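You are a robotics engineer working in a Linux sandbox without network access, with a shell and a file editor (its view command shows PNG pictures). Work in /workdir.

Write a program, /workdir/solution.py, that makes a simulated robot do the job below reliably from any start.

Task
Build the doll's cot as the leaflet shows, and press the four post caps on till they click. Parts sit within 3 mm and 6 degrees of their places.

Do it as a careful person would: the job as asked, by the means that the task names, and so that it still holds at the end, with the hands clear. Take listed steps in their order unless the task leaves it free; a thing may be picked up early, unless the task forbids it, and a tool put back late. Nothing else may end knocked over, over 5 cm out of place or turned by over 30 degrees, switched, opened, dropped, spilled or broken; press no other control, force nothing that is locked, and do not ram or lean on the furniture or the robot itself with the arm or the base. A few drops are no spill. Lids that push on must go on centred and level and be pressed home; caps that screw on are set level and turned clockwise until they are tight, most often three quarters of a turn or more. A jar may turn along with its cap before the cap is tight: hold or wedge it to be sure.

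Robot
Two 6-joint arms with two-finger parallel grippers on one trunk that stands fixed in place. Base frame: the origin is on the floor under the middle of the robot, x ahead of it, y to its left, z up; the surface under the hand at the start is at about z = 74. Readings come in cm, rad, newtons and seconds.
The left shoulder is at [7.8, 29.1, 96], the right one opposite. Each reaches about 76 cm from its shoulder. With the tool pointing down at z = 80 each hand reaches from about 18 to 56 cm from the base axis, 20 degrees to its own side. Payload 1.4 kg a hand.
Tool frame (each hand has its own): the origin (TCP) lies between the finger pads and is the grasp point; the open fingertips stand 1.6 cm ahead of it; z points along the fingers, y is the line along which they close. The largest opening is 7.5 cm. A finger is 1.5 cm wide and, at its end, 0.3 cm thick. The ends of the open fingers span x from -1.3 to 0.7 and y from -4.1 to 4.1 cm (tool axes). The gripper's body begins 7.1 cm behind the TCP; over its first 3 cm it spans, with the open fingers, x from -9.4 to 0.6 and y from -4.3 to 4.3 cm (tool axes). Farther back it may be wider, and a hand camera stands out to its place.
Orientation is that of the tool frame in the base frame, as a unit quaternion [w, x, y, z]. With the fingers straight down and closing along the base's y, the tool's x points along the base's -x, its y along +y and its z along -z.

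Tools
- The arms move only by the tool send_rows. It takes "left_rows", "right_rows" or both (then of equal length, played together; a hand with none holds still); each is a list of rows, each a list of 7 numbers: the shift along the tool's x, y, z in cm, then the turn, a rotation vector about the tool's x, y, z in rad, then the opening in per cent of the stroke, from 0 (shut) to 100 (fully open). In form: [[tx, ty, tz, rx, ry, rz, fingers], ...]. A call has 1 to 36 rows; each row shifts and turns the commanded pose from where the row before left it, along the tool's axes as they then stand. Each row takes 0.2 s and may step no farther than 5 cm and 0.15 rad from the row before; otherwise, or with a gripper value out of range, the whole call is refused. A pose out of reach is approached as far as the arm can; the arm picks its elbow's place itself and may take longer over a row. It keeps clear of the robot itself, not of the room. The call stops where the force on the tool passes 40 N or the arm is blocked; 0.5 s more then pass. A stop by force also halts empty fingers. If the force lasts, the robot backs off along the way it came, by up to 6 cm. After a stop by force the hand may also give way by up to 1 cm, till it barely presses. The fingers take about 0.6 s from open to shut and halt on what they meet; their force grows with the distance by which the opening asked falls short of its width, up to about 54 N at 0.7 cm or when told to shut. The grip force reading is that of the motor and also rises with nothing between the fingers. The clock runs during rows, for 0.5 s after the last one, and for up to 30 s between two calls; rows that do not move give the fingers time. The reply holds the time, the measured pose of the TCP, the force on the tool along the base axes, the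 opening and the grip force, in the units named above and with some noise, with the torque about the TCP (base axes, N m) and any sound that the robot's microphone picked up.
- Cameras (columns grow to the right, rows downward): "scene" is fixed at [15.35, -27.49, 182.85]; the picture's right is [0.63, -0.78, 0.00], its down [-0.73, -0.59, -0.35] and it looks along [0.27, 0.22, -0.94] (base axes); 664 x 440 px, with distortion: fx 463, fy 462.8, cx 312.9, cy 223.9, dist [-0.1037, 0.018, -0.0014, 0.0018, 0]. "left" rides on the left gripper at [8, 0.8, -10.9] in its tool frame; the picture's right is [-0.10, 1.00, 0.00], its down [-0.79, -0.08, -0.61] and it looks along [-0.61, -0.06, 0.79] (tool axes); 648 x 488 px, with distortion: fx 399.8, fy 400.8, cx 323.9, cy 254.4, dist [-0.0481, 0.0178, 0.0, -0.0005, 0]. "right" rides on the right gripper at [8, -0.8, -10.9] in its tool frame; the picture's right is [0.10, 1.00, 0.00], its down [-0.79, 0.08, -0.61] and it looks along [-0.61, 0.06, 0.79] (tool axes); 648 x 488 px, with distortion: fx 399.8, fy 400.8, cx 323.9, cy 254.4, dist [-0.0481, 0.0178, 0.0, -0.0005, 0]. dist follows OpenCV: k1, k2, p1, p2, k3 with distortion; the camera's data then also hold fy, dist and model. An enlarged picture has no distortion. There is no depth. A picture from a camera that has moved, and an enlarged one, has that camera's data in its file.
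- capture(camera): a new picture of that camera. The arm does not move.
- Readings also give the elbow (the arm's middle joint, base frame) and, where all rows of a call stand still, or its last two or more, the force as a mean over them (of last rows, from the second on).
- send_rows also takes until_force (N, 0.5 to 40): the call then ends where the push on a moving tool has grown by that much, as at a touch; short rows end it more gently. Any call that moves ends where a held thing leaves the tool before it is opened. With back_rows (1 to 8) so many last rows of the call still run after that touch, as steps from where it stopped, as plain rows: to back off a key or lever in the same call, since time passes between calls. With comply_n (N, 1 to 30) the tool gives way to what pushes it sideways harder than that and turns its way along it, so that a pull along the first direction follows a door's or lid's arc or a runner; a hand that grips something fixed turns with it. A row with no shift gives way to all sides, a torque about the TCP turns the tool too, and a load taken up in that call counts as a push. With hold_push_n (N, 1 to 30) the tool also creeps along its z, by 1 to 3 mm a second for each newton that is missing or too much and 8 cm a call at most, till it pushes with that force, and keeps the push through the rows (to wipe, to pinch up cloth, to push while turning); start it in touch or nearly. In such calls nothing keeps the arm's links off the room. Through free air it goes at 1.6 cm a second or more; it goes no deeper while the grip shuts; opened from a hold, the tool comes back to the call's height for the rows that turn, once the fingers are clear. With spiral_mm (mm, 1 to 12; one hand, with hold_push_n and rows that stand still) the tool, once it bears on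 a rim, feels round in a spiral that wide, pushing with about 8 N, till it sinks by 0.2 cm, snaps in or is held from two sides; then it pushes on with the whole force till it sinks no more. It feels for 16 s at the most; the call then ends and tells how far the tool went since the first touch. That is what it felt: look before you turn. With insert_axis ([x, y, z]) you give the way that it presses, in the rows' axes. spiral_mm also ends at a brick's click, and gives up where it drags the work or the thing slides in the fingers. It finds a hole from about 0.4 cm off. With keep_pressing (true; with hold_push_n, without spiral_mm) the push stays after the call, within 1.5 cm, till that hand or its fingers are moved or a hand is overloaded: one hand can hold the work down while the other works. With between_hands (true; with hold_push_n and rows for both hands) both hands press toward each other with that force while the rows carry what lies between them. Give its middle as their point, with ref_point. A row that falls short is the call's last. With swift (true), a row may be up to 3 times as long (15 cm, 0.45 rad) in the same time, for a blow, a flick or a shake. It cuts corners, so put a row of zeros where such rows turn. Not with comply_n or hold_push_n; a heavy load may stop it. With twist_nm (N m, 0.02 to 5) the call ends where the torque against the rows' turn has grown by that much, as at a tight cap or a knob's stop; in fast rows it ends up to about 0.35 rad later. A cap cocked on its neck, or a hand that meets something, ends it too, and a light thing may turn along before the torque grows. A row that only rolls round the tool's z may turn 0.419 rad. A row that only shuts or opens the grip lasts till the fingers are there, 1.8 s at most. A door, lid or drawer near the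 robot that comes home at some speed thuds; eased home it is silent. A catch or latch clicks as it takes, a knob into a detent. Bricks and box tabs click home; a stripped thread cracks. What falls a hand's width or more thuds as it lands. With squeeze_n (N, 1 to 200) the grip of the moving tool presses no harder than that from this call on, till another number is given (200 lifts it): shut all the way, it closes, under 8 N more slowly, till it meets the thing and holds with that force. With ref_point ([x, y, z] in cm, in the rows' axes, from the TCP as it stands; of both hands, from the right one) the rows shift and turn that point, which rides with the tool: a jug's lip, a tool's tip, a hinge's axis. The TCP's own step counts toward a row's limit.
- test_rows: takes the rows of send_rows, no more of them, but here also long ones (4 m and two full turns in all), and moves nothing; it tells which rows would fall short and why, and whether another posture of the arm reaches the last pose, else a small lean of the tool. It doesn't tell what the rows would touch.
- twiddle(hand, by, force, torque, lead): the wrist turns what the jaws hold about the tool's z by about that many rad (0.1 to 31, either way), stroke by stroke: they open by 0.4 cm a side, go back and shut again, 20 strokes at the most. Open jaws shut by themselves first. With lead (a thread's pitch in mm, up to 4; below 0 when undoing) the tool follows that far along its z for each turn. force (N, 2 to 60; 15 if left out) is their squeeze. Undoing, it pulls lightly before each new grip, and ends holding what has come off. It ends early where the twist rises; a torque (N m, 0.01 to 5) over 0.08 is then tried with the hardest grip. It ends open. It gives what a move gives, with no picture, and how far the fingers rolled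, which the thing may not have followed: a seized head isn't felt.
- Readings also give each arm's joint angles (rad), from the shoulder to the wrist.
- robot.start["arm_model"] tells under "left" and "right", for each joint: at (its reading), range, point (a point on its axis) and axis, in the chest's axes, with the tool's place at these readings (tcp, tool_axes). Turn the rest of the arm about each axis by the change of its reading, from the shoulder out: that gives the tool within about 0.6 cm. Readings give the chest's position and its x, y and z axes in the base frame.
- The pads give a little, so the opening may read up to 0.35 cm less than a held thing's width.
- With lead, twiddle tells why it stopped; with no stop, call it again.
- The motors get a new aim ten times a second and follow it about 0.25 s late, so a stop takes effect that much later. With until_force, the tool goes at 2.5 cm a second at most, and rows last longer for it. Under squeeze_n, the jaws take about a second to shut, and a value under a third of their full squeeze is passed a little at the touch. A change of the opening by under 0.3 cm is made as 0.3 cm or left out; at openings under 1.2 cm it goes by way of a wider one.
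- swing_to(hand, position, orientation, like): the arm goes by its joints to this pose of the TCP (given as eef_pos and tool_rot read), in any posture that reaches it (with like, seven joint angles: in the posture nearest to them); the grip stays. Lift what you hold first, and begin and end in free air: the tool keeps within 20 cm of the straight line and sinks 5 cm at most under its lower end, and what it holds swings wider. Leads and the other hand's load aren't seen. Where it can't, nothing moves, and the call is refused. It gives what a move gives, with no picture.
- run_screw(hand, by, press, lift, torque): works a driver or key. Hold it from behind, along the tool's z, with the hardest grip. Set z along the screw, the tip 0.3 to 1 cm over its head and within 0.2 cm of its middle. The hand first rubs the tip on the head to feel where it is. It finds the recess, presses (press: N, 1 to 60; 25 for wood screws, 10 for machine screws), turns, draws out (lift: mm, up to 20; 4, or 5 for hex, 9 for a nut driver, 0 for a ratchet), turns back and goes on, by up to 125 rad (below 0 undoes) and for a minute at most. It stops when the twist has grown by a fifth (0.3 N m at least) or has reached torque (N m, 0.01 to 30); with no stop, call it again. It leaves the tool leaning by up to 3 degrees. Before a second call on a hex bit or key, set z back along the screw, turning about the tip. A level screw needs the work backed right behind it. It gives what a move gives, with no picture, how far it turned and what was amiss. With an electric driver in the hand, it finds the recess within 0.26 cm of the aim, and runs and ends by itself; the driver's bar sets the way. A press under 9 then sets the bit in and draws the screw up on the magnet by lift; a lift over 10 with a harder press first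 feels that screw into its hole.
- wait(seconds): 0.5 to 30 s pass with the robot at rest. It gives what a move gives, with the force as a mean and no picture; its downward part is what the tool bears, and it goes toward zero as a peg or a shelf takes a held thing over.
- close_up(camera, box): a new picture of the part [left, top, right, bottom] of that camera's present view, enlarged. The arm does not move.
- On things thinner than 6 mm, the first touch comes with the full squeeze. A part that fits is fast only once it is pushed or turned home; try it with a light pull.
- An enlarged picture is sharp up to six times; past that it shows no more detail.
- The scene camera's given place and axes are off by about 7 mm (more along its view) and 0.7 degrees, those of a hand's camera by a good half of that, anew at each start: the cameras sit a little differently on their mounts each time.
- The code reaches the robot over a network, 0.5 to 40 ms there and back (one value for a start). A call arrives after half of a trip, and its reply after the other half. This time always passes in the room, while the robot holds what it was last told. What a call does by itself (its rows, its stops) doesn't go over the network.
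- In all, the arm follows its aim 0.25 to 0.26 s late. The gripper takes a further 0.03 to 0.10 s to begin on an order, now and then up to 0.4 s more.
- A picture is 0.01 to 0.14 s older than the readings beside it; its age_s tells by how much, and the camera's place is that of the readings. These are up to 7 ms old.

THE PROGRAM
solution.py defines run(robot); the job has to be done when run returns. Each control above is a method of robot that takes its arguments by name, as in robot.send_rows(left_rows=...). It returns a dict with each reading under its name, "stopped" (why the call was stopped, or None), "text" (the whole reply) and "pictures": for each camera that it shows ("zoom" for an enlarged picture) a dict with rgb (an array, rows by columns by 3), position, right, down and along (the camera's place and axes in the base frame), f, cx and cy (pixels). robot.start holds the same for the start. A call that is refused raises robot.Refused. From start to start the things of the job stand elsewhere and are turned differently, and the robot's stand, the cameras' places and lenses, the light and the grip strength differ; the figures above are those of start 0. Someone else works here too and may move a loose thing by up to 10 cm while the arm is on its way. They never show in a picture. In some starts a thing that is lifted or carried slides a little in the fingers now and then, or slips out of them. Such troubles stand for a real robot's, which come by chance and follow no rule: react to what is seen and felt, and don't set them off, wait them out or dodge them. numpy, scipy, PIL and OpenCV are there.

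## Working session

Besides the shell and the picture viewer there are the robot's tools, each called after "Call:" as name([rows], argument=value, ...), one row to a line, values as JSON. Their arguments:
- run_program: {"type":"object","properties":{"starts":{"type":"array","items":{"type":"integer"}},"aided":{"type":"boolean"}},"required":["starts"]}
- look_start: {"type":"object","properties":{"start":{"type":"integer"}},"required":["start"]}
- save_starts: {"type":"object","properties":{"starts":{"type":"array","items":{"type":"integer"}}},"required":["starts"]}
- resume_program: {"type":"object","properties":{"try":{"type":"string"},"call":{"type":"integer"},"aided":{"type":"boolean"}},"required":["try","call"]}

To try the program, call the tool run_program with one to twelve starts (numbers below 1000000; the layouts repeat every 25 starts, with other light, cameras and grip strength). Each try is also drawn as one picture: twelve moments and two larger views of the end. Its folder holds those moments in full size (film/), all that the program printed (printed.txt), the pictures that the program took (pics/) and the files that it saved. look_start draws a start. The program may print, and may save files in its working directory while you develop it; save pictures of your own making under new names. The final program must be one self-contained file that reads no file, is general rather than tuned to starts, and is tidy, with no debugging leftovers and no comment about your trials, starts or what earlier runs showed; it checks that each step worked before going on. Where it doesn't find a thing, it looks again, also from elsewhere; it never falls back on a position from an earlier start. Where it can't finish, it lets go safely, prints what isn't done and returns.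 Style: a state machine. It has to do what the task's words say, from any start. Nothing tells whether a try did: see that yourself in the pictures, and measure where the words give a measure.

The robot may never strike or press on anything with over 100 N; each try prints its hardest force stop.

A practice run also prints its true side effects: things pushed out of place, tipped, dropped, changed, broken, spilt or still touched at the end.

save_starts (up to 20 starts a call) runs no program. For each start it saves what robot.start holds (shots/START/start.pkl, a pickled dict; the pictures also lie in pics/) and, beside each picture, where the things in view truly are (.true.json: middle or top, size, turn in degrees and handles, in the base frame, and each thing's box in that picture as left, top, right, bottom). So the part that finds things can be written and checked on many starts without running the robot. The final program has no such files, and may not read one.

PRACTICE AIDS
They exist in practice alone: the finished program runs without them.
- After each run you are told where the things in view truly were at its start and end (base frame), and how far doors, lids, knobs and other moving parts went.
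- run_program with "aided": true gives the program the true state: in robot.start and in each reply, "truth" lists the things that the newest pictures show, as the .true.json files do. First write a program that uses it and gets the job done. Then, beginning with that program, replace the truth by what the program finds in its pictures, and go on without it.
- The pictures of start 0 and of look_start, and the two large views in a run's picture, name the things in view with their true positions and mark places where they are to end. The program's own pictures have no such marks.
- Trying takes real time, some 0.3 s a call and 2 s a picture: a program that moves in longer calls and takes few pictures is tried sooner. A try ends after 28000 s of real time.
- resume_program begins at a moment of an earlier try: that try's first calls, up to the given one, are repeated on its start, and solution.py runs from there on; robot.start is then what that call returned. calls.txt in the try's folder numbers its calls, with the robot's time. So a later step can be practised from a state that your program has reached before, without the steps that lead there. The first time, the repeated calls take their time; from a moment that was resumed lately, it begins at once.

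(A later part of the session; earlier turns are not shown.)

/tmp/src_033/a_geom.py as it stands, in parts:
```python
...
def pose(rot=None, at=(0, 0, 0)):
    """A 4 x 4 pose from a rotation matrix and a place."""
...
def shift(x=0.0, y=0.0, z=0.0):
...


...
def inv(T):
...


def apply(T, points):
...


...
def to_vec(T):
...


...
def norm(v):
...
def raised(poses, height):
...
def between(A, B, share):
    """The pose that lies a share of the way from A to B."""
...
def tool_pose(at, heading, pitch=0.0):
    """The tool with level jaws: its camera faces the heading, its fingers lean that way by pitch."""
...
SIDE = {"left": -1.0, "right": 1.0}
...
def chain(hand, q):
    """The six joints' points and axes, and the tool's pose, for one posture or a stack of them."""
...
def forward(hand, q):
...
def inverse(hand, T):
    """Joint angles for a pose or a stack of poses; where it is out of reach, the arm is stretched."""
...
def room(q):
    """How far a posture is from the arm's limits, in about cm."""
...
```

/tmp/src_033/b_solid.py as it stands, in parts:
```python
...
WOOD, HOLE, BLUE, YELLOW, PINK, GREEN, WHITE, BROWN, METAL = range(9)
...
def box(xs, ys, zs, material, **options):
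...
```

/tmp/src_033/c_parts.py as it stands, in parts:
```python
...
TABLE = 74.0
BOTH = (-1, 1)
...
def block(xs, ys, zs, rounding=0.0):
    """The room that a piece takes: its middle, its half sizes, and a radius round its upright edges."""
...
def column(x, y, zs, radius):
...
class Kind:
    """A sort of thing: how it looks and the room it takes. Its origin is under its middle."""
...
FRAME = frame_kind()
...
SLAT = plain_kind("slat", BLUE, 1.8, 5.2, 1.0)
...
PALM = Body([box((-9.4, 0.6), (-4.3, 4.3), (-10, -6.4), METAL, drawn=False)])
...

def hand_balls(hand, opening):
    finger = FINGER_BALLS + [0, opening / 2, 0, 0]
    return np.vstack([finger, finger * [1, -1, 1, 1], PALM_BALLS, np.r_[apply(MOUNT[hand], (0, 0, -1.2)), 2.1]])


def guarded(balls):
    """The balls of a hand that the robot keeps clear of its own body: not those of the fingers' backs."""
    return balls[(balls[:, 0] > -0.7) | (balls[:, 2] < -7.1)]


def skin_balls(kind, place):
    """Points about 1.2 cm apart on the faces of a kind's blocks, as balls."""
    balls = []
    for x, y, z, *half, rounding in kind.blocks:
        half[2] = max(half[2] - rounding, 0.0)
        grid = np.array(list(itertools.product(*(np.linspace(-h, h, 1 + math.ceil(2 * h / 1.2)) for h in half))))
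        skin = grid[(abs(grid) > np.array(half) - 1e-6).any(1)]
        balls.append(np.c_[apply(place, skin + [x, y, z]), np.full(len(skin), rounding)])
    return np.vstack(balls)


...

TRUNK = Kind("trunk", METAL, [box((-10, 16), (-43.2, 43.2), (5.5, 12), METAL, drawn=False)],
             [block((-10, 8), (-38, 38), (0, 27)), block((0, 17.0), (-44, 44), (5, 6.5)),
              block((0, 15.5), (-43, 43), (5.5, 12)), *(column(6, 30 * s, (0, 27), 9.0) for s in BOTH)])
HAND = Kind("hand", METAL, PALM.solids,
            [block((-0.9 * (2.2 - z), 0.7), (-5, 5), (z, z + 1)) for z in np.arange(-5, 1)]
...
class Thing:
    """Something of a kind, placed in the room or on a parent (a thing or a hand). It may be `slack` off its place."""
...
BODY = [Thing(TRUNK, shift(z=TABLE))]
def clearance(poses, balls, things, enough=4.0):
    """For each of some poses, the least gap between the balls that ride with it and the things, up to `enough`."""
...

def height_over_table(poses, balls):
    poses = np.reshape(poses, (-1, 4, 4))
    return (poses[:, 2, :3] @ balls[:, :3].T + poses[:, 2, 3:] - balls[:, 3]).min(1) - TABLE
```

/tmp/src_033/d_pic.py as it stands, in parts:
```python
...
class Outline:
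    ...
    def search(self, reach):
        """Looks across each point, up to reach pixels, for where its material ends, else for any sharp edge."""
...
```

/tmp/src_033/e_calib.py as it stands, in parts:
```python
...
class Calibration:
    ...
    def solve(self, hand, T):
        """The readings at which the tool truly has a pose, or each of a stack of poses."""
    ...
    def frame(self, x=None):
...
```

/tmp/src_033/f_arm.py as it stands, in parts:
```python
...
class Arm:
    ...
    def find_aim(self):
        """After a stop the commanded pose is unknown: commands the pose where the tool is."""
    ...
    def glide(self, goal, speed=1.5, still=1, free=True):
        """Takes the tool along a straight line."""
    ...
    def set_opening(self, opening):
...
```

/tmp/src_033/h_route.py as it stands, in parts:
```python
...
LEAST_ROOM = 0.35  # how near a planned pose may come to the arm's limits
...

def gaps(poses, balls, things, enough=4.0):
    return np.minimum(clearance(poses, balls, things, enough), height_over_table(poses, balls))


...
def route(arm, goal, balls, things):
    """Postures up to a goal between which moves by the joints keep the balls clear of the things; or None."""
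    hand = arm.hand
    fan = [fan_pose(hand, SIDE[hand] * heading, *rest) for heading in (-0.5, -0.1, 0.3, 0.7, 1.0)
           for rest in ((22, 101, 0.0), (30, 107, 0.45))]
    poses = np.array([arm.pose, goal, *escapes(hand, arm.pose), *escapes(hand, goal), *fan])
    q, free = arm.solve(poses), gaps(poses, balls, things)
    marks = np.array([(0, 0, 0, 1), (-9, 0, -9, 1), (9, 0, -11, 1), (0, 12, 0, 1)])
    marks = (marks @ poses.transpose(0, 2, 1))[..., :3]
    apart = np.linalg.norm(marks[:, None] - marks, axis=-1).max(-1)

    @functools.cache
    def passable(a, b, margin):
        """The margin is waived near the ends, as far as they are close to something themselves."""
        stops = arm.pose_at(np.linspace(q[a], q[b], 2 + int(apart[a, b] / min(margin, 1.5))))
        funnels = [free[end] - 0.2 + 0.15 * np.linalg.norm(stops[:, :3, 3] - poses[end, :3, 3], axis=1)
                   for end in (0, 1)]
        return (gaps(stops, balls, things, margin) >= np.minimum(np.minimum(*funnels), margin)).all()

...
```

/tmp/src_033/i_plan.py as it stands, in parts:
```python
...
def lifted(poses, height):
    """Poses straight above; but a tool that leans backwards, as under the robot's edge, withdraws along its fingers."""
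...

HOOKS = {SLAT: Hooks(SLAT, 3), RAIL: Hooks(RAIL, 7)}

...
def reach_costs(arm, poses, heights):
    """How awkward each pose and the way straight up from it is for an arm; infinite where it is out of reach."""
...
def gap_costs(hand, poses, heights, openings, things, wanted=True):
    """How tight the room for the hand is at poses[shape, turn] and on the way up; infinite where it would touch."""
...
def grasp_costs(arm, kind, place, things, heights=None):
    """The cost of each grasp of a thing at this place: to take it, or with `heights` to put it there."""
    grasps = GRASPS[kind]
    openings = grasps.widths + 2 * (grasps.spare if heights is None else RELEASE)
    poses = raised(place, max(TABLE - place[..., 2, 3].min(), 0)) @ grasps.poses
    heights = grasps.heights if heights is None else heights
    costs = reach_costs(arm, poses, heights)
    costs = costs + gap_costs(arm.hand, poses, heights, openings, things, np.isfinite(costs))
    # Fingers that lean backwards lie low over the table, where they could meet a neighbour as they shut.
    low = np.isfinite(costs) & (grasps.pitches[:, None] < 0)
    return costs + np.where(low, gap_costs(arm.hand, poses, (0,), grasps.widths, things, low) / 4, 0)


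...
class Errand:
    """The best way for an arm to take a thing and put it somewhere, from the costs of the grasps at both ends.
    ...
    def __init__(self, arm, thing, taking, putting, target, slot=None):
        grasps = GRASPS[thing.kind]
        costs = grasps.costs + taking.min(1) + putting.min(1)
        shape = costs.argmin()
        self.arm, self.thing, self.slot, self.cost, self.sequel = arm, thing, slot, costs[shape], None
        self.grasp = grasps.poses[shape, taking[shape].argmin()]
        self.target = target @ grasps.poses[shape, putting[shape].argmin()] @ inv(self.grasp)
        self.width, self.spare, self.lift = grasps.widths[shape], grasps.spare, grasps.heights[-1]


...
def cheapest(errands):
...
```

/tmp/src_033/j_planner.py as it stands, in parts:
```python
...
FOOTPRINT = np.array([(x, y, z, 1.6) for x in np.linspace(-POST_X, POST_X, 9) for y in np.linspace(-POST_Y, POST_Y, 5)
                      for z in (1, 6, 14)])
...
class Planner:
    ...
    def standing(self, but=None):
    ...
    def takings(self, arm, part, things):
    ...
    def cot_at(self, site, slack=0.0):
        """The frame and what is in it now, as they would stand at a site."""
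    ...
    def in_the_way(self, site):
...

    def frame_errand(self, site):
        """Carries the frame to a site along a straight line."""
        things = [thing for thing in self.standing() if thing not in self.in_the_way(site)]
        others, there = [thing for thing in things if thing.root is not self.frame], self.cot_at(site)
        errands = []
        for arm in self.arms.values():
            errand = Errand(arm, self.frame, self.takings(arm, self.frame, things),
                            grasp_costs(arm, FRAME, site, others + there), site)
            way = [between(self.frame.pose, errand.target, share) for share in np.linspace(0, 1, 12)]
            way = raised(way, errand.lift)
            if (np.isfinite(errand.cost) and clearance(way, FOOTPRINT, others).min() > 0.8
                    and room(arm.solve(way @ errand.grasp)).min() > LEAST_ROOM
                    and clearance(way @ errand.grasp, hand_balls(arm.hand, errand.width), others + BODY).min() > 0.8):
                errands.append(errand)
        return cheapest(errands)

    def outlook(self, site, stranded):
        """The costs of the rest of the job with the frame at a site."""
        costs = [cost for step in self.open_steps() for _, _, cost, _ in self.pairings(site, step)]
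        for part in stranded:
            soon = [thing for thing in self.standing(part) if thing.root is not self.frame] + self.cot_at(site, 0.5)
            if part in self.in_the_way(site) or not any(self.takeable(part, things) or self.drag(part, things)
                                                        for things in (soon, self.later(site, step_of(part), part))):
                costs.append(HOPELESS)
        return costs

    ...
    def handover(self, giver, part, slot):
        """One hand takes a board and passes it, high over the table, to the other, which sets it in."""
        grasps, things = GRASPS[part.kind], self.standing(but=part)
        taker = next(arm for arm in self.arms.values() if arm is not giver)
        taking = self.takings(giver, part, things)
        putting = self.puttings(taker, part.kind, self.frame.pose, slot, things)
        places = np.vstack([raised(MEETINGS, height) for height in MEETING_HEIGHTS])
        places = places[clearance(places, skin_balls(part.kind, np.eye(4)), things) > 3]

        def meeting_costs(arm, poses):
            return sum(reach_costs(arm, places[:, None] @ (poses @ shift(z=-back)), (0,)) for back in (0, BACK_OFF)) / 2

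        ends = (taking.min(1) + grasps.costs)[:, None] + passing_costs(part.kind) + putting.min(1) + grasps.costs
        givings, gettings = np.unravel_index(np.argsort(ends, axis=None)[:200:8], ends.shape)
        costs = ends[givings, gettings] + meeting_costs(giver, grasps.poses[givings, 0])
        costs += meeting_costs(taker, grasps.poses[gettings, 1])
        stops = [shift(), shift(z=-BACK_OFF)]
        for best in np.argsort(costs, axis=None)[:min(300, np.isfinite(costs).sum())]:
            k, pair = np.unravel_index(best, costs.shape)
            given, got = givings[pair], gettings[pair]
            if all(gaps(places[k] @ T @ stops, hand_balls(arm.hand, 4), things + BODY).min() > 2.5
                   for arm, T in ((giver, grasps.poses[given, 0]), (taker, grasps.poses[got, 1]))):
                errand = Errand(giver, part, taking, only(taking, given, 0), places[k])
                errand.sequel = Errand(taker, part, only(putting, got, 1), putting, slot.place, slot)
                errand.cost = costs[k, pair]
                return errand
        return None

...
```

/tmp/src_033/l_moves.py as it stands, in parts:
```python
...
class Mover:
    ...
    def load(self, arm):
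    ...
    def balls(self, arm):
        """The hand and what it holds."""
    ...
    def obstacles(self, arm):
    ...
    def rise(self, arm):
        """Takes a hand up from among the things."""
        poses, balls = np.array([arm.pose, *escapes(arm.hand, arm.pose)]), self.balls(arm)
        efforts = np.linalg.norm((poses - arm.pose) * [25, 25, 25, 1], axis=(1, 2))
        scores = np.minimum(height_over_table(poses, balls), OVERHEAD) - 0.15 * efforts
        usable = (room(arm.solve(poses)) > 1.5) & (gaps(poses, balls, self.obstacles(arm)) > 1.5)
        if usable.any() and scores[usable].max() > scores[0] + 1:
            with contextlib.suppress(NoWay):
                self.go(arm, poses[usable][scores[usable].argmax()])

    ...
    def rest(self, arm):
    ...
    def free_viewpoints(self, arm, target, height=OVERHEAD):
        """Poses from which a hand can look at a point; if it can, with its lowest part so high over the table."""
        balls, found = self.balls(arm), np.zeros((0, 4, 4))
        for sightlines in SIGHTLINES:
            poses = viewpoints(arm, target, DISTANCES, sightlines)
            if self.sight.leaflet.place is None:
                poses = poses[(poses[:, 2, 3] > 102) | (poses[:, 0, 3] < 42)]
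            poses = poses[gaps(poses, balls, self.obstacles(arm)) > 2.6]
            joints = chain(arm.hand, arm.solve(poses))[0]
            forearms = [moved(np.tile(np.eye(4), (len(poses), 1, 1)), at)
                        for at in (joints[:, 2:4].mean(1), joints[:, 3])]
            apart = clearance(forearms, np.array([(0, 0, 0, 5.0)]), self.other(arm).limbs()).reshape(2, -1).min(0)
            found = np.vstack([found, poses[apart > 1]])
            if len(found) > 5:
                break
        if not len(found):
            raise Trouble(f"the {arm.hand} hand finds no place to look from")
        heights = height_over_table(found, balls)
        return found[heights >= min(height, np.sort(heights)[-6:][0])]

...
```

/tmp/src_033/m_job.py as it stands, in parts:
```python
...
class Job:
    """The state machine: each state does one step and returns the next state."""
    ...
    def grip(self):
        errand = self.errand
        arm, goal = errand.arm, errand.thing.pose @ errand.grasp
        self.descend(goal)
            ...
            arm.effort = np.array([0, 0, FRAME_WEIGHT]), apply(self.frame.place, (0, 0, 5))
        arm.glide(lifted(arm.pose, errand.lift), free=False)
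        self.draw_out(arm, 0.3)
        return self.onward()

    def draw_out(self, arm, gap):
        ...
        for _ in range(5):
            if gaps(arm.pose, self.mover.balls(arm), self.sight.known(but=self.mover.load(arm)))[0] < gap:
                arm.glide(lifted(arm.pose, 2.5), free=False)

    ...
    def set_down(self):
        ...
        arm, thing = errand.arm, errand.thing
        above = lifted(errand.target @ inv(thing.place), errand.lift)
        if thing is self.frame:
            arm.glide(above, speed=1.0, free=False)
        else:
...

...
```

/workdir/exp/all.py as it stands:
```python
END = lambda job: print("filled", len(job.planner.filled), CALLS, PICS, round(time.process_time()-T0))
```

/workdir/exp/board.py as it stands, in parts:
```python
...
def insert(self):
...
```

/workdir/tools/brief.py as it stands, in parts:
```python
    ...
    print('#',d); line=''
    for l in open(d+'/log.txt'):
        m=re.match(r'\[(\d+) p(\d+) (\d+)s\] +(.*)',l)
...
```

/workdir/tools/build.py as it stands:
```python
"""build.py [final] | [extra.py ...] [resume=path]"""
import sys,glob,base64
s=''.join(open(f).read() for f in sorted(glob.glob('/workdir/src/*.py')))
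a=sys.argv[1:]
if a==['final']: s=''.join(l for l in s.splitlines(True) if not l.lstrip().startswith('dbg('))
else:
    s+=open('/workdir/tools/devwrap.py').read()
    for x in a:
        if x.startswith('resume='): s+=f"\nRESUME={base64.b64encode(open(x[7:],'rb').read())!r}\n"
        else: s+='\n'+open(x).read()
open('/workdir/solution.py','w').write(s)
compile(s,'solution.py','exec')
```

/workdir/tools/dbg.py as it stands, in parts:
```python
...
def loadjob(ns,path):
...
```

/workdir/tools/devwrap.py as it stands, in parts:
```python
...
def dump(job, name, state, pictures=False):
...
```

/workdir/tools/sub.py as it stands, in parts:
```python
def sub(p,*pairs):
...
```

```bash
cd /workdir && cat > exp/plate.py <<'E'
def survey(self):
    for arm in self.arms.values():
        arm.find_aim(); self.mover.rest(arm); arm.set_opening(4.1)
    R = self.link.robot.robot
    def rows(arm, poses):
        last, out = forward(arm.hand, arm.aim), []
        for T in poses:
            out.append([*map(float, to_vec(inv(last) @ T)), arm.grip]); last = T
        return out
    rng, data, t0 = np.random.default_rng(1), [], time.time()
    while len(data) < 1500 and time.time() - t0 < 420:
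        hand = ("left", "right")[rng.integers(2)]; arm = self.arms[hand]
        y = rng.uniform(-50, 25) if hand == "right" else rng.uniform(-35, 30)
        z = 75.9 + (rng.uniform(0, 5) if rng.random() < 0.7 else 0)
        heading, pitch = rng.uniform(-math.pi, math.pi), rng.uniform(-0.75, 0.8)
        xs = np.arange(27, 11.9, -0.5)
        ps = np.array([tool_pose((x, y, z), heading, pitch) for x in xs])
        ok = room(inverse(hand, ps)) > 0.35
        n = int(np.argmin(np.r_[ok, False]))
        if n < 14:
            continue
        ps = ps[:n]
        first = [raised(ps[0], 8)] if room(inverse(hand, raised(ps[0], 8))) > 0.35 else []
        try:
            t = R.test_rows(**{hand + "_rows": rows(arm, first + list(ps))})["text"]
        except R.Refused as e:
            t = "REFUSED " + str(e)
        data.append((hand, y, z, heading, pitch, n, len(first), t))
    pickle.dump(data, open("probe.pk", "wb"))
    print(len(data), time.time() - t0)
    return None
Job.survey = survey
E
python3 tools/build.py exp/plate.py
```

```text
(no output)
```

Call:
run_program(starts=[408])

```text
start 408: the program ran to its end; ended at 33 s after 1246 calls; force stops 0; side effects: none; picture: runs/034_start408/film.png
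truly, at the start (base frame, cm): cot frame middle [42.8, -10.8, 82.0], turned 82.0 degrees; bed slat middle [29.3, -12.5, 74.5], turned 176.0 degrees; bed slat middle [43.7, -43.4, 74.5], turned 116.0 degrees; bed slat middle [42.9, -33.8, 74.5], turned 115.0 degrees; headboard middle [46.1, 21.1, 80.2], turned -103.0 degrees; footboard middle [44.3, 13.7, 78.7], turned -103.0 degrees; cot spindle middle [28.4, 22.7, 80.6], turned -174.0 degrees; cot spindle middle [28.8, 18.2, 80.6], turned -174.0 degrees; cot spindle middle [29.3, 13.8, 80.6], turned -174.0 degrees; cot spindle middle [29.8, 9.3, 80.6], turned -174.0 degrees; cot spindle middle [33.3, 23.2, 80.6], turned -174.0 degrees; cot spindle middle [33.8, 18.8, 80.6], turned -174.0 degrees; cot spindle middle [34.3, 14.3, 80.6], turned -174.0 degrees; cot spindle middle [34.7, 9.8, 80.6], turned -174.0 degrees; top rail middle [21.9, -47.6, 74.7], turned 68.0 degrees; top rail middle [46.4, -60.0, 74.7], turned 13.0 degrees
truly, at the end (base frame, cm): cot frame middle [42.8, -10.8, 82.0], turned 82.0 degrees; bed slat middle [29.3, -12.5, 74.5], turned 176.0 degrees; bed slat middle [43.7, -43.4, 74.5], turned 116.0 degrees; bed slat middle [42.9, -33.8, 74.5], turned 115.0 degrees; headboard middle [46.1, 21.1, 80.2], turned -103.0 degrees; footboard middle [44.3, 13.7, 78.7], turned -103.0 degrees; cot spindle middle [28.4, 22.7, 80.6], turned -174.0 degrees; cot spindle middle [28.8, 18.2, 80.6], turned -174.0 degrees; cot spindle middle [29.3, 13.8, 80.6], turned -174.0 degrees; cot spindle middle [29.8, 9.3, 80.6], turned -174.0 degrees; cot spindle middle [33.3, 23.2, 80.6], turned -174.0 degrees; cot spindle middle [33.8, 18.8, 80.6], turned -174.0 degrees; cot spindle middle [34.3, 14.3, 80.6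], turned -174.0 degrees; cot spindle middle [34.7, 9.8, 80.6], turned -174.0 degrees; top rail middle [21.9, -47.6, 74.7], turned 68.0 degrees; top rail middle [46.4, -60.0, 74.7], turned 13.0 degrees
1240 420.3885250091553
```

```bash
cd /workdir && python3 tools/build.py exp/all.py && cat > /tmp/a.py <<'E'
import pickle,re,collections
D=pickle.load(open('runs/034_start408/probe.pk','rb'))
for d in D[:4]: print(d[:7], d[7][:700]); print()
print(collections.Counter(w for d in D for w in set(re.findall(r"row \d+: ([^;]*);",d[7]))))
E
python3 /tmp/a.py
```

```text
('left', 26.780140261185792, 80.64324723568623, -1.1822978560010347, -0.0938440040925077, 20, 1) left hand would fall short: row 16, 17, 18, 19, 20, 21 (row 16: the arm would meet the robot's body; short by 0.5 cm and 0.0 rad; no clear posture reaches the last pose from here)

('right', -5.529423642178699, 80.09940760515705, 0.05966438325466594, 0.04187777092312617, 31, 1) right hand would fall short: row 22, 23, 24, 25, 26, 27, 28, 29, 30, 31, 32 (row 22: the arm would meet the robot's body; short by 0.6 cm and 0.0 rad; no clear posture reaches the last pose from here)

('right', 6.4772655776633385, 79.99813359559639, 1.1516255947980714, 0.4700002594099417, 31, 1) right hand would fall short: row 13, 14, 15, 16, 17, 18, 19, 20, 21, 22, 23, 24, 25, 26, 27, 28, 29, 30, 31, 32 (row 13: the arm would meet the robot's body; short by 0.4 cm and 0.0 rad; no clear posture reaches the last pose from here)

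('right', 10.177312085089753, 76.30776308681757, 2.23195690555438, 0.5849894190753862, 31, 1) right hand would fall short: row 12, 13, 14, 15, 16, 17, 18, 19, 20, 21, 22, 23, 24, 25, 26, 27, 28, 29, 30, 31, 32 (row 12: the arm would meet the robot's body; short by 0.8 cm and 0.0 rad; no clear posture reaches the last pose from here)

Counter({"the arm would meet the robot's body": 1102, 'joint 6 at its end (1 is at the shoulder)': 79, 'joint 4, 6 at its end (1 is at the shoulder)': 3})
```

```bash
cd /workdir && cat > /tmp/pl.py <<'E'
import sys,re; sys.path.insert(0,'tools')
from dbg import *
ns=load(); ns['dbg']=lambda *a:None
globals().update({k:v for k,v in ns.items() if not k.startswith('__')})
D=pickle.load(open('runs/034_start408/probe.pk','rb'))
B=[];FREE=[]
for hand,y,z,h,p,n,f,t in D:
    m=re.search(r"row (\d+): ([^;]*); short by ([\d.]+) cm",t)
    if not m:
        FREE.append((hand,27-0.5*(n-1),y,z,h,p)); continue
    r=int(m[1])-1-f
    if 'body' not in m[2] or r<1: continue
    B.append((hand,27-0.5*r+float(m[3]),y,z,h,p))
E
cat > /tmp/a.py <<'E'
exec(open('/tmp/pl.py').read())
print(len(B),len(FREE))
out=[]
for hand,x,y,z,h,p in B:
    T=tool_pose((x,y,z),h,p); balls=hand_balls(hand,4.1)
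    out.append((clearance(T,balls,BODY,9)[0],clearance(T,guarded(balls),BODY,9)[0],x,y,z,h,p))
out=np.array(out)
print('all',np.percentile(out[:,0],[0,1,5,25,50,75,95,99,100])); print('guarded',np.percentile(out[:,1],[0,1,5,25,50,75,95,99,100]))
for i in np.argsort(-out[:,0])[:40]:
    hand,x,y,z,h,p=B[i]; T=tool_pose((x,y,z),h,p); balls=hand_balls(hand,4.1)
    g=[clearance(T,balls[j:j+1],BODY,9)[0] for j in range(len(balls))]; j=int(np.argmin(g))
    print(hand,out[i].round(2),balls[j].round(1),apply(T,balls[j,:3]).round(1),'elbow',chain(hand,inverse(hand,T))[0][2].round(0))
E
python3 /tmp/a.py
```

```text
941 56
all [-5.632 -4.195 -1.894 -0.512 -0.215  0.43   1.191  1.384  1.504]
guarded [-5.632 -4.195 -1.894 -0.51  -0.175  0.535  1.875  2.342  3.129]
left [ 1.5   2.52 22.5   0.75 76.14 -2.6   0.62] [-8.3 -3.5 -6.2  1. ] [18.   2.1 86. ] elbow [ 17.  17. 118.]
right [ 1.5   2.18 23.4   9.3  75.9   2.67  0.5 ] [-8.3  3.5 -6.2  1. ] [18.   8.1 85.3] elbow [ 17. -11. 113.]
left [ 1.49  2.26 23.4   5.55 76.18 -2.59  0.51] [-8.3 -3.5 -6.2  1. ] [18.   6.3 85.7] elbow [ 16.  19. 119.]
right [ 1.44  2.44 23.1  16.17 76.54  2.52  0.55] [-8.3  3.5 -6.2  1. ] [17.9 15.6 86.2] elbow [ 17.  -8. 110.]
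left [ 1.43  2.19 22.8  -5.86 75.9  -2.33  0.6 ] [-8.3 -3.5 -6.2  1. ] [17.9 -5.9 85.7] elbow [ 16.  15. 117.]
right [ 1.43  1.68 25.1  12.07 75.9   2.66  0.28] [-8.3  3.5 -6.2  1. ] [17.9 11.8 84.2] elbow [ 16.  -9. 111.]
right [  1.41   1.86  23.8  -17.91  75.97   2.32   0.44] [-8.3  3.5 -6.2  1. ] [ 17.9 -16.7  85.1] elbow [ 14. -26. 121.]
left [ 1.39  2.06 23.   16.87 75.9  -2.27  0.56] [-8.3 -3.5 -6.2  1. ] [17.9 16.2 85.5] elbow [ 15.  26. 121.]
right [ 1.39  2.27 22.8  10.18 76.31  2.23  0.58] [-8.3  3.5 -6.2  1. ] [17.9 10.8 86.1] elbow [ 16. -13. 116.]
left [ 1.39  2.1  22.8  -6.74 76.22 -2.08  0.56] [-8.3 -3.5 -6.2  1. ] [17.9 -8.3 85.9] elbow [ 15.  15. 117.]
left [ 1.37  2.34 21.9   3.39 75.9  -2.19  0.74] [-3.8 -2.9 -2.8  0.6] [19.   4.3 80.5] elbow [ 16.  20. 120.]
left [ 1.37  1.99 23.1   0.67 75.9  -2.27  0.54] [-8.3 -3.5 -6.2  1. ] [17.9 -0.1 85.5] elbow [ 15.  18. 119.]
right [  1.36   1.99  25.1  -17.57  78.01   2.39   0.24] [-8.3  3.5 -6.2  1. ] [ 17.9 -15.6  86. ] elbow [ 12. -26. 122.]
right [ 1.36  1.52 25.5  15.58 76.31  2.68  0.21] [-8.3  3.5 -6.2  1. ] [17.9 15.5 84.1] elbow [ 16.  -7. 108.]
right [ 1.36  2.   23.9  14.23 76.44  2.5   0.43] [-8.3  3.5 -6.2  1. ] [17.9 14.3 85.6] elbow [ 16.  -9. 111.]
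left [ 1.36  2.   23.1  -3.71 76.06 -2.23  0.53] [-8.3 -3.5 -6.2  1. ] [17.9 -4.8 85.6] elbow [ 15.  16. 118.]
left [  1.35   2.27  22.   -21.89  75.9   -2.24   0.71] [-8.3 -3.5 -6.2  1. ] [ 17.8 -21.5  86. ] elbow [ 16.   7. 109.]
right [  1.35   1.94  22.4  -16.02  75.9    1.97   0.59] [-4.5  3.1 -3.6  0.8] [ 18.9 -15.6  81.4] elbow [ 13. -26. 122.]
right [ 1.33  1.7  23.3  -1.18 75.9   2.1   0.44] [-8.3  3.5 -6.2  1. ] [17.8  1.3 85. ] elbow [ 14. -18. 119.]
right [ 1.31  1.96 22.5  20.63 75.9   2.07  0.6 ] [-8.3  3.5 -6.2  1. ] [17.8 21.9 85.7] elbow [ 15.  -8. 110.]
left [  1.31   1.31  25.2  -12.2   76.43  -2.19   0.07] [-8.3 -3.5 -6.2  1. ] [ 17.8 -16.6  83.2] elbow [ 15.   7. 110.]
left [ 1.31  1.42 25.6  11.71 75.9  -2.58  0.19] [-8.3 -3.5 -6.2  1. ] [17.8 11.  83.5] elbow [ 14.  22. 121.]
right [ 1.3   1.34 26.6  15.72 78.78  2.62  0.03] [-8.3  3.5 -6.2  1. ] [17.8 16.7 85.2] elbow [ 15.  -6. 107.]
left [ 1.3   1.3  20.7  12.16 79.84 -0.88  0.09] [ 0.2 -2.5 -1.   0.4] [18.6 10.8 80.8] elbow [ 11.  24. 122.]
right [ 1.29  1.31 25.7  16.91 76.22  2.38  0.11] [-8.3  3.5 -6.2  1. ] [17.8 19.6 83.3] elbow [ 15.  -5. 105.]
left [ 1.29  1.33 25.9  16.67 76.88 -2.56  0.13] [-8.3 -3.5 -6.2  1. ] [17.8 15.5 84.1] elbow [ 13.  25. 122.]
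left [ 1.29  1.29 21.3  16.62 79.41  1.26  0.18] [-0.3  3.5 -6.8  1. ] [17.7 16.8 86.2] elbow [  8.  28. 122.]
left [ 1.29  1.29 21.1  -5.   79.81 -1.3   0.11] [-0.3 -3.5 -6.8  1. ] [17.7 -5.5 86.6] elbow [ 13.  13. 117.]
left [ 1.29  1.76 23.5  19.09 75.9  -2.28  0.46] [-8.3 -3.5 -6.2  1. ] [17.8 17.8 85.1] elbow [ 14.  26. 121.]
right [  1.28   1.32  25.8  -11.49  75.9    2.48   0.13] [-8.3  3.5 -6.2  1. ] [17.8 -9.7 83.1] elbow [ 14. -21. 121.]
left [ 1.27  1.37 25.2  17.66 76.65 -2.33  0.17] [-8.3 -3.5 -6.2  1. ] [17.8 14.9 84.2] elbow [ 13.  25. 122.]
right [ 1.26  1.26 20.4  -3.47 80.57  0.78  0.12] [ 0.3  2.3 -0.   0.3] [18.5 -2.  80.6] elbow [ 12. -20. 121.]
right [  1.26   1.26  24.8  -12.87  77.22   2.05  -0.02] [-8.6  3.6 -7.8  0.8] [17.6 -6.8 84.8] elbow [ 13. -21. 121.]
left [ 1.26  1.52 24.7   5.23 75.9  -2.51  0.31] [-8.3 -3.5 -6.2  1. ] [17.8  4.4 84.3] elbow [ 15.  19. 119.]
left [  1.26   1.99  23.   -15.38  77.48  -1.92   0.35] [-8.3 -3.5 -6.2  1. ] [ 17.8 -19.5  86.1] elbow [ 14.   9. 113.]
left [ 1.25  1.29 25.6   6.56 76.96 -2.39  0.12] [-8.3 -3.5 -6.2  1. ] [17.8  4.  84.1] elbow [ 14.  19. 120.]
left [  1.25   2.27  21.8  -16.06  76.13  -2.2    0.72] [-8.3 -3.5 -6.2  1. ] [ 17.7 -15.7  86.3] elbow [ 16.  11. 113.]
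left [ 1.24  1.24 26.2   9.5  77.15 -2.48  0.05] [-8.6 -3.6 -7.8  0.8] [17.6  7.3 85.4] elbow [ 13.  20. 120.]
right [ 1.23  1.87 22.5  -5.83 77.49  1.8   0.32] [-8.3  3.5 -6.2  1. ] [17.7 -0.9 86. ] elbow [ 12. -21. 121.]
right [  1.22   1.28  21.1  -40.86  79.83  -1.56  -0.09] [-2.9 -2.6 -1.5  0.4] [ 18.5 -43.8  81.1] elbow [ 10. -35. 122.]
```

```bash
cd /workdir && cat > /tmp/a.py <<'E'
exec(open('/tmp/pl.py').read())
from scipy.optimize import least_squares
balls0=hand_balls('left',4.1)
P=np.array([apply(tool_pose((x,y,z),h,p),hand_balls(hand,4.1)[:,:3]) for hand,x,y,z,h,p in B]); r=balls0[:,3]
grp=np.where(balls0[:,2]>-7.1,np.where(balls0[:,0]>-2,0,1),np.where(balls0[:,0]>0.4,3,2)); grp[-1]=4
def gaps_(v,each=False):
    X,z0,z1,Y,m=v[:5]
    d=np.stack([P[...,0]-X,abs(P[...,1])-Y,abs(P[...,2]-(z0+z1)/2)-(z1-z0)/2],-1)
    g=np.linalg.norm(np.maximum(d,0),axis=-1)+np.minimum(d.max(-1),0)-r-m-np.r_[0,v[5:]][grp]
    return g if each else g.min(1)
for fix in (0,1):
    f=(lambda v:gaps_(np.r_[v,0,0,0,0])) if fix else gaps_
    s=least_squares(f,[15.5,80,86,43,0.5]+[0]*(0 if fix else 4),loss='soft_l1',f_scale=0.2)
    g=f(s.x); print(s.x.round(2),np.percentile(g,[0,1,5,25,50,75,95,99,100]))
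v=np.r_[s.x,0,0,0,0]; G=gaps_(v,True)
for i in list(np.argsort(-g)[:12])+list(np.argsort(g)[:30]):
    j=G[i].argmin(); print(B[i][0],np.round(B[i][1:],2),'gap %.2f'%g[i],balls0[j].round(1),P[i,j].round(1))
E
python3 /tmp/a.py
```

```text
[16.02 80.03 85.25 42.92  0.75 -0.05 -0.38 -0.21 -0.94] [-1.502 -0.438 -0.262 -0.109  0.005  0.106  0.265  0.592  2.206]
[17.83 78.91 85.94 44.19 -1.12] [-1.853 -0.986 -0.524 -0.11   0.008  0.119  0.267  0.691  2.083]
right [ 19.6  -27.07  79.77  -0.01  -0.19] gap 2.08 [ 0.4 -2.2  1.   0.2] [ 19.  -29.3  78.9]
left [19.6  26.25 80.   -0.1  -0.18] gap 1.86 [ 0.5 -2.2  1.5  0.1] [18.6 24.2 78.6]
right [ 13.2  -47.8   77.32  -1.08   0.07] gap 1.64 [  8.7   0.9 -11.8   2.1] [  8.  -39.8  88.6]
left [18.6  20.68 76.94 -0.08 -0.  ] gap 0.98 [-0.2 -3.6 -7.8  0.8] [18.5 17.1 84.7]
left [20.9  17.44 77.74 -0.36  0.18] gap 0.96 [  8.7   0.9 -11.8   2.1] [11.2 22.  87.9]
left [18.   22.05 75.9  -0.05 -0.09] gap 0.87 [-0.1 -3.1 -3.6  0.8] [18.3 19.  79.4]
left [18.5  22.86 75.9  -0.25 -0.09] gap 0.71 [-0.1 -3.1 -3.6  0.8] [18.2 19.8 79.4]
left [19.4  23.35 80.64 -0.57 -0.11] gap 0.70 [-0.2 -3.2 -4.5  0.9] [18.3 20.2 85.1]
right [ 12.7  -46.52  78.69  -0.48  -0.43] gap 0.70 [-0.2  3.2 -4.5  0.9] [ 16.1 -44.6  82.7]
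left [17.4  29.14 75.9  -0.05 -0.22] gap 0.69 [-0.1 -3.1 -3.6  0.8] [18.2 26.  79.3]
left [26.1   6.83 80.17 -2.68  0.05] gap 0.69 [-7.4 -3.5 -5.8  1. ] [18.2  6.8 86.4]
left [25.9  13.89 80.27 -2.46  0.04] gap 0.67 [-7.4 -3.5 -5.8  1. ] [18.1 12.1 86.4]
left [26.4   9.52 76.28 -2.1  -0.71] gap -1.85 [ -4.4   0.  -18.    4.5] [18.8 -3.5 87.1]
right [ 21.7  -32.62  75.9    1.7   -0.74] gap -1.40 [ -4.4   0.  -18.    4.5] [ 19.8 -17.3  86.2]
left [22.6   4.72 75.9  -1.81 -0.65] gap -1.31 [ -4.4   0.  -18.    4.5] [19.2 -9.3 87.5]
left [ 21.7  -11.66  75.9   -1.17   0.38] gap -1.12 [  8.7   0.9 -11.8   2.1] [17.7  0.2 83.7]
left [26.1   9.88 75.9  -2.15 -0.61] gap -1.08 [ -4.4   0.  -18.    4.5] [18.5 -1.8 88.1]
left [27.    4.51 75.9   0.65  0.2 ] gap -1.05 [  8.7   0.9 -11.8   2.1] [17.8 -1.4 85.7]
left [26.9  10.67 77.3  -2.21 -0.68] gap -1.04 [ -4.4   0.  -15.    3.6] [19.2  0.4 86.2]
left [21.7  -1.19 76.76 -1.18  0.35] gap -1.02 [  8.7   0.9 -11.8   2.1] [17.8 10.4 84.9]
right [22.1  17.81 76.01  1.12  0.27] gap -1.01 [  8.7   0.9 -11.8   2.1] [17.8  7.  85.1]
left [26.9  -9.68 75.9   0.69  0.21] gap -0.99 [  8.7   0.9 -11.8   2.1] [ 17.8 -16.   85.7]
left [22.9   4.68 75.9  -0.99  0.19] gap -0.98 [  8.7   0.9 -11.8   2.1] [17.8 14.2 85.9]
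right [24.1  17.36 79.35  1.05  0.62] gap -0.96 [  8.7   0.9 -11.8   2.1] [17.8  4.8 84. ]
right [22.6   1.01 79.86  1.15  0.53] gap -0.95 [  8.7   0.9 -11.8   2.1] [ 17.9 -11.7  85.7]
right [23.3  16.73 75.9   1.12  0.65] gap -0.92 [  8.7   0.9 -11.8   2.1] [17.9  3.7 80.1]
left [23.8  -4.71 78.84 -1.05  0.49] gap -0.91 [  8.7   0.9 -11.8   2.1] [17.9  7.2 85.2]
left [24.1   3.58 75.9  -1.01  0.45] gap -0.90 [  8.7   0.9 -11.8   2.1] [17.9 15.  82.8]
right [ 22.8  -41.12  78.25   0.7    0.73] gap -0.90 [-0.2  3.6 -7.8  0.8] [ 16.7 -41.6  84.1]
left [ 24.2  -19.88  80.11  -1.06   0.7 ] gap -0.89 [  8.7   0.9 -11.8   2.1] [17.9 -7.  83.5]
left [23.6  11.93 75.9  -0.96  0.22] gap -0.87 [  8.7   0.9 -11.8   2.1] [17.9 21.5 85.6]
left [ 26.4  -22.42  76.92  -0.85   0.58] gap -0.84 [  8.7   0.9 -11.8   2.1] [ 18.  -11.5  82.1]
right [24.2   2.98 75.9   0.91  0.24] gap -0.84 [  8.7   0.9 -11.8   2.1] [18.  -6.5 85.3]
left [ 24.2  -18.88  76.11  -0.99   0.39] gap -0.83 [  8.7   0.9 -11.8   2.1] [18.  -7.9 83.7]
right [23.   23.64 77.16  1.15  0.71] gap -0.83 [  8.7   0.9 -11.8   2.1] [18.  10.2 80.5]
right [25.1   2.16 77.61  0.99  0.7 ] gap -0.83 [  8.7   0.9 -11.8   2.1] [ 18.  -10.3  81. ]
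left [25.4  -9.16 80.11 -0.97  0.73] gap -0.82 [  8.7   0.9 -11.8   2.1] [18.   3.2 83.2]
left [24.    3.12 76.35 -0.95  0.26] gap -0.82 [  8.7   0.9 -11.8   2.1] [18.  13.  85.5]
right [25.2  23.05 77.29  0.94  0.51] gap -0.81 [  8.7   0.9 -11.8   2.1] [18.  11.7 83.3]
left [ 25.4  -14.29  75.9   -0.89   0.42] gap -0.81 [  8.7   0.9 -11.8   2.1] [18.  -3.8 83.1]
left [26.9   1.55 77.51 -0.73  0.4 ] gap -0.79 [  8.7   0.9 -11.8   2.1] [18.  10.6 85. ]
left [26.9  -1.77 75.9   0.52  0.17] gap -0.79 [  8.7   0.9 -11.8   2.1] [17.3 -6.3 86.1]
```

```bash
cd /workdir && cat > /tmp/a.py <<'E'
import sys; sys.path.insert(0,'tools')
from dbg import *
ns=load(); ns['dbg']=lambda *a:None
globals().update({k:v for k,v in ns.items() if not k.startswith('__')})
PL=[Thing(Kind("p",METAL,PALM.solids,[block((0,16),(-43,43),(6,11.25))]),shift(z=TABLE),slack=0.75)]
import os
def report(f):
    job,st,_=loadjob(ns,f)
    e=job.errand; arm=e.arm; goal=e.thing.pose@e.grasp
    if goal[0,3]>24: return
    balls=hand_balls(arm.hand,arm.opening)[:-1]
    st=np.array([lifted(goal,h) for h in (0,0.7,2,3,4)]); N=forward(arm.hand,arm.solve(st))
    lines=open(os.path.dirname(f)+'/log.txt').read().split('\n'); n=int(f.split('_')[-2])
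    i=next(i for i,l in enumerate(lines) if l.startswith(f'[{n} ') and '== grip' in l)
    j=next(j for j in range(i+1,len(lines)) if '==' in lines[j]); bad=[l for l in lines[i:j] if 'TROUBLE' in l]
    print(f[5:17],n,arm.hand,e.thing.kind.name,goal[:3,3].round(1),'p %.2f'%math.acos(-goal[2,2]),'true',clearance(st,balls,PL).round(1),'nominal',clearance(N,balls,PL).round(1),bad[0][-30:] if bad else '')
for f in sorted(glob.glob('runs/03[123]_*/state_*_grip.pk')):
    try: report(f)
    except Exception as x: pass
E
python3 /tmp/a.py
```

```text
031_start206 55 right post cap [16.9 -7.5 76.1] p 0.60 true [1.4 1.4 1.5 1.4 1.5] nominal [1.7 1.7 1.7 1.7 1.7] 
031_start206 825 right post cap [22.1 -1.7 75.9] p 0.00 true [0.7 1.4 2.7 3.  3. ] nominal [0.8 1.4 2.7 3.2 3.4] 
031_start206 864 left post cap [ 23.2 -19.9  76. ] p 0.68 true [1.8 1.8 1.8 1.9 2.3] nominal [1.8 1.9 2.  2.2 2.6] 
031_start206 901 right post cap [ 17.4 -49.2  75.9] p 0.00 true [0.8 1.5 2.7 4.  4. ] nominal [0.9 1.5 2.8 4.  4. ] 
031_start206 956 left post cap [23.9 -8.4 76. ] p 0.45 true [2.7 2.7 2.7 2.7 2.8] nominal [3.  3.  3.  3.  3.2] 
031_start215 998 right post cap [22.3  5.3 75.9] p 0.00 true [1.6 1.9 1.9 2.  2.1] nominal [2.  2.1 2.2 2.2 2.3] 
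031_start216 1086 left post cap [22.6 -6.7 76. ] p 0.30 true [-0.5 -0.5 -0.1  0.2  0.4] nominal [-0.1 -0.1  0.1  0.5  0.9] ROUBLE the left arm fell short
031_start216 1133 right post cap [22.9 -6.2 75.9] p 0.00 true [2.1 2.5 2.5 2.6 2.7] nominal [1.5 1.9 1.9 2.  2.1] 
031_start222 865 right post cap [ 23.2 -51.1  75.9] p 0.00 true [3.1 3.5 4.  4.  4. ] nominal [3.5 3.8 4.  4.  4. ] 
031_start224 138 right slat [ 22.7 -23.5  75.8] p 0.00 true [1.6 1.6 1.6 1.7 1.8] nominal [2.5 2.5 2.5 2.5 2.7] 
031_start224 1047 right post cap [21.3 -9.5 76. ] p 0.00 true [0.7 1.4 1.5 1.6 1.7] nominal [0.8 1.5 2.4 2.5 2.5] 
032_start305 1136 right post cap [ 23.4 -41.2  75.9] p 0.00 true [0.8 1.5 2.8 4.  4. ] nominal [0.6 1.3 2.5 4.  4. ] 
032_start308 53 right post cap [ 19.6 -29.1  76.1] p 0.60 true [3.2 3.3 3.3 3.3 4. ] nominal [3.3 3.4 3.5 3.6 4. ] 
032_start308 936 right top rail [ 21.5 -47.7  76.1] p 0.15 true [1.9 1.9 2.  2.2 2.4] nominal [2.1 2.1 2.2 2.4 2.7] 
033_start405 846 right post cap [ 23.3 -41.2  75.9] p 0.00 true [2.5 2.5 2.5 2.5 2.6] nominal [2.4 2.4 2.4 2.5 2.6] 
033_start406 82 right post cap [17.  -7.5 76.1] p 0.60 true [1.5 1.5 1.5 1.5 1.5] nominal [1.6 1.6 1.7 1.6 1.7] 
033_start406 163 right post cap [ 23.5 -20.   75.9] p 0.00 true [2.5 3.  3.2 3.4 3.8] nominal [3.3 3.7 4.  4.  4. ] 
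033_start408 53 right post cap [ 19.5 -29.2  76.1] p 0.30 true [0.7 0.8 1.1 1.3 1.4] nominal [0.6 0.8 1.1 1.3 1.5] d pose is now the measured one
033_start408 91 right post cap [ 19.8 -29.3  76.1] p 0.60 true [4. 4. 4. 4. 4.] nominal [4. 4. 4. 4. 4.] 
033_start408 930 right top rail [ 21.7 -47.6  75.9] p 0.00 true [2.6 2.6 2.7 2.8 2.9] nominal [2.8 2.8 2.9 3.  3.2] 
033_start408 978 left post cap [ 21.9 -26.1  75.6] p 0.75 true [0.4 0.4 0.5 0.6 1.1] nominal [0.7 0.7 0.8 1.  1.4] ROUBLE the left arm fell short
033_start408 991 left post cap [ 22.  -26.   75.8] p 0.75 true [0.4 0.6 0.8 0.9 1.4] nominal [0.8 0.9 1.1 1.3 1.7] 
033_start408 1083 left post cap [ 20.2 -15.7  75.9] p 0.68 true [-1.5 -1.3 -1.  -0.7 -0.4] nominal [-1.2 -1.  -0.7 -0.4 -0. ] ROUBLE the left arm fell short
033_start408 1093 left post cap [ 20.1 -15.8  75.8] p 0.60 true [-1.9 -1.6 -1.1 -0.9 -0.4] nominal [-1.5 -1.4 -0.8 -0.6 -0.1] ROUBLE the left arm fell short
033_start408 1108 right post cap [ 20.4 -15.7  76.1] p 0.30 true [2.6 2.7 2.9 2.9 3. ] nominal [2.2 2.5 2.8 2.9 3. ] d is held up over the post cap
033_start408 1163 left post cap [ 20.2 -15.6  75.8] p 0.75 true [-1.4 -1.2 -1.1 -0.7 -0.4] nominal [-1.  -0.9 -0.7 -0.4 -0.1] ROUBLE the left arm fell short
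033_start408 1200 right post cap [ 20.4 -15.5  76.1] p 0.30 true [2.4 2.5 2.7 2.8 2.8] nominal [2.2 2.3 2.5 2.7 2.8] d is held up over the post cap
033_start408 1212 right post cap [ 20.5 -16.   76.1] p 0.60 true [1.7 1.9 2.3 2.6 2.7] nominal [1.3 1.5 2.  2.3 2.5] 
033_start408 1238 right post cap [ 21.9 -11.   75.9] p 0.00 true [0.9 0.9 0.9 1.  1.1] nominal [0.7 0.7 0.7 0.8 0.9] 
```

```bash
cd /workdir && cat > /tmp/e.py <<'E'
import sys; sys.path.insert(0,'tools')
from sub import sub
sub('src/c_parts.py',
('def guarded(balls):','def skin_balls'),
'''def guarded(balls):
    """The balls of a hand as the robot keeps them clear of its own body: it takes the camera to be smaller."""
    return np.vstack([balls[:-1], balls[-1] - (0, 0, 0, 0.9)])


def skin_balls''',
('TRUNK = Kind("trunk"','HAND = Kind("hand"'),
'''TRUNK = Kind("trunk", METAL, [box((-10, 16), (-43.2, 43.2), (5.5, 12), METAL, drawn=False)],
             [block((-10, 8), (-38, 38), (0, 27)), block((0, 17.2), (-44, 44), (5, 12)),
              *(column(6, 30 * s, (0, 27), 9.0) for s in BOTH)])
HAND = Kind("hand"''')
E
cat tools/sub.py
```

```text
def sub(p,*pairs):
    p='/workdir/'+p; s=open(p).read()
    for a,b in zip(pairs[::2],pairs[1::2]):
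        if isinstance(a,tuple): i=s.index(a[0]); a=s[i:s.index(a[1],i+1) if a[1] else None]
        assert s.count(a)==1,(p,a,s.count(a)); s=s.replace(a,b)
    open(p,'w').write(s)
```

```bash
cd /workdir && cat > /tmp/e.py <<'E'
import sys; sys.path.insert(0,'tools')
from sub import sub
sub('src/c_parts.py',
('def guarded(balls):','def skin_balls'),
'''def guarded(balls):
    """The balls of a hand as the robot keeps them clear of its own body: it takes the camera to be smaller."""
    return np.vstack([balls[:-1], balls[-1] - (0, 0, 0, 0.9)])


''',
'''

def hand_balls(hand, opening):''','''
MOTOR_BALLS = np.array([(x, 0, 0, 3.3) for x in (5.0, 8.0)])  # along the axis of the wrist's middle joint


def hand_balls(hand, opening):''',
('TRUNK = Kind("trunk"','HAND = Kind("hand"'),
'''TRUNK = Kind("trunk", METAL, [box((-10, 16), (-43.2, 43.2), (5.5, 12), METAL, drawn=False)],
             [block((-10, 8), (-38, 38), (0, 27)), block((0, 17.2), (-44, 44), (5, 12)),
              *(column(6, 30 * s, (0, 27), 9.0) for s in BOTH)])
''',
'''def height_over_table(poses, balls):''',
'''def motor_clearance(hand, poses, things, enough=4.0):
    """For poses of the tool, the gap between the kit and the motor that stands out from the wrist."""
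    points, axes, _ = chain(hand, inverse(hand, np.reshape(poses, (-1, 4, 4))))
    wrists = np.tile(np.eye(4), (len(points), 1, 1))
    wrists[:, :3, 3], wrists[:, :3, 0] = points[:, 4], -SIDE[hand] * axes[:, 4]
    return clearance(wrists, MOTOR_BALLS, [thing for thing in things if thing.kind.material != METAL], enough)


def height_over_table(poses, balls):''')
sub('src/h_route.py',
'''def gaps(poses, balls, things, enough=4.0):
    return np.minimum(clearance(poses, balls, things, enough), height_over_table(poses, balls))''',
'''def gaps(hand, poses, balls, things, enough=4.0):
    """The least room round a hand, its load and its wrist at some poses."""
    return np.min([clearance(poses, balls, things, enough), motor_clearance(hand, poses, things, enough),
                   height_over_table(poses, balls)], 0)''',
'gaps(poses, balls, things)\n    marks','gaps(hand, poses, balls, things)\n    marks',
'gaps(stops, balls','gaps(hand, stops, balls')
sub('src/l_moves.py','(gaps(poses, balls, self.obstacles(arm)) > 1.5)','(gaps(arm.hand, poses, balls, self.obstacles(arm)) > 1.5)',
'poses[gaps(poses, balls','poses[gaps(arm.hand, poses, balls')
sub('src/i_plan.py',
'''    costs = reach_costs(arm, poses, heights)
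    costs = costs + gap_costs(''','''    costs = reach_costs(arm, poses, heights)
    for height in (heights[0], heights[-1]):
        wanted = np.isfinite(costs)
        costs[wanted] += np.where(motor_clearance(arm.hand, lifted(poses[wanted], height), things, 1.0) > 0.6, 0, np.inf)
    costs = costs + gap_costs(''',
'''        self.width, self.spare, self.lift = grasps.widths[shape], grasps.spare, grasps.heights[-1]
''','''        self.width, self.spare = grasps.widths[shape], grasps.spare
        self.lift = self.hoist = grasps.heights[-1]  # of the empty hand, and of the thing
''',
'''HOOKS = {SLAT''','''HOOKS = {SLAT''')
sub('src/j_planner.py',
'''            if all(gaps(places[k] @ T @ stops, hand_balls(arm.hand, 4), things + BODY).min() > 2.5''',
'''            if all(gaps(arm.hand, places[k] @ T @ stops, hand_balls(arm.hand, 4), things + BODY).min() > 2.5''',
('    def frame_errand','    def outlook'),
'''    def frame_errand(self, site):
        """Carries the frame to a site along a straight line; low over bare table if it can, in case it slips."""
        things = [thing for thing in self.standing() if thing not in self.in_the_way(site)]
        others, there = [thing for thing in things if thing.root is not self.frame], self.cot_at(site)
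        errands = []
        for arm, (hoist, risk) in itertools.product(self.arms.values(), HOISTS):
            errand = Errand(arm, self.frame, self.takings(arm, self.frame, things),
                            grasp_costs(arm, FRAME, site, others + there), site)
            errand.hoist, errand.cost = hoist, errand.cost + risk
            way = np.array([between(self.frame.pose, errand.target, share) for share in np.linspace(0, 1, 12)])
            sides, tools = clearance(raised(way, 0 if hoist < errand.lift else hoist), FOOTPRINT, others), raised(way, hoist) @ errand.grasp
            if (np.isfinite(errand.cost) and sides.min() > min(0.8, sides[0] - 0.1)
                    and room(arm.solve(tools)).min() > LEAST_ROOM
                    and gaps(arm.hand, tools, hand_balls(arm.hand, errand.width), others + BODY).min() > 0.8):
                errands.append(errand)
        return cheapest(errands)

''')
sub('src/m_job.py',
'''        arm.glide(lifted(arm.pose, errand.lift), free=False)
        self.draw_out''','''        arm.glide(lifted(arm.pose, errand.hoist), free=False)
        self.draw_out''',
'''            if gaps(arm.pose, self.mover.balls(arm), self''','''            if gaps(arm.hand, arm.pose, self.mover.balls(arm), self''',
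'''inv(thing.place), errand.lift)
        if thing is self.frame''','''inv(thing.place), errand.hoist)
        if thing is self.frame''')
E
python3 /tmp/e.py; grep -n "gaps(" src/*.py tools/dry.py tools/shove.py | grep -v "def "; grep -n "^METAL\|METAL =\|METAL,.*=" src/*.py | head -3
```

```text
src/h_route.py:63:    q, free = arm.solve(poses), gaps(hand, poses, balls, things)
src/h_route.py:74:        return (gaps(hand, stops, balls, things, margin) >= np.minimum(np.minimum(*funnels), margin)).all()
src/j_planner.py:168:                    and gaps(arm.hand, tools, hand_balls(arm.hand, errand.width), others + BODY).min() > 0.8):
src/j_planner.py:305:            if all(gaps(arm.hand, places[k] @ T @ stops, hand_balls(arm.hand, 4), things + BODY).min() > 2.5
src/l_moves.py:54:        usable = (room(arm.solve(poses)) > 1.5) & (gaps(arm.hand, poses, balls, self.obstacles(arm)) > 1.5)
src/l_moves.py:74:            poses = poses[gaps(arm.hand, poses, balls, self.obstacles(arm)) > 2.6]
src/m_job.py:202:            if gaps(arm.hand, arm.pose, self.mover.balls(arm), self.sight.known(but=self.mover.load(arm)))[0] < gap:
src/b_solid.py:5:WOOD, HOLE, BLUE, YELLOW, PINK, GREEN, WHITE, BROWN, METAL = range(9)
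src/c_parts.py:103:    return [Solid(rings[i] + rings[i + 1], METAL, drawn=i < 3, pitch=0.12) for i in range(4)]
src/c_parts.py:107:PALM = Body([box((-9.4, 0.6), (-4.3, 4.3), (-10, -6.4), METAL, drawn=False)])
```

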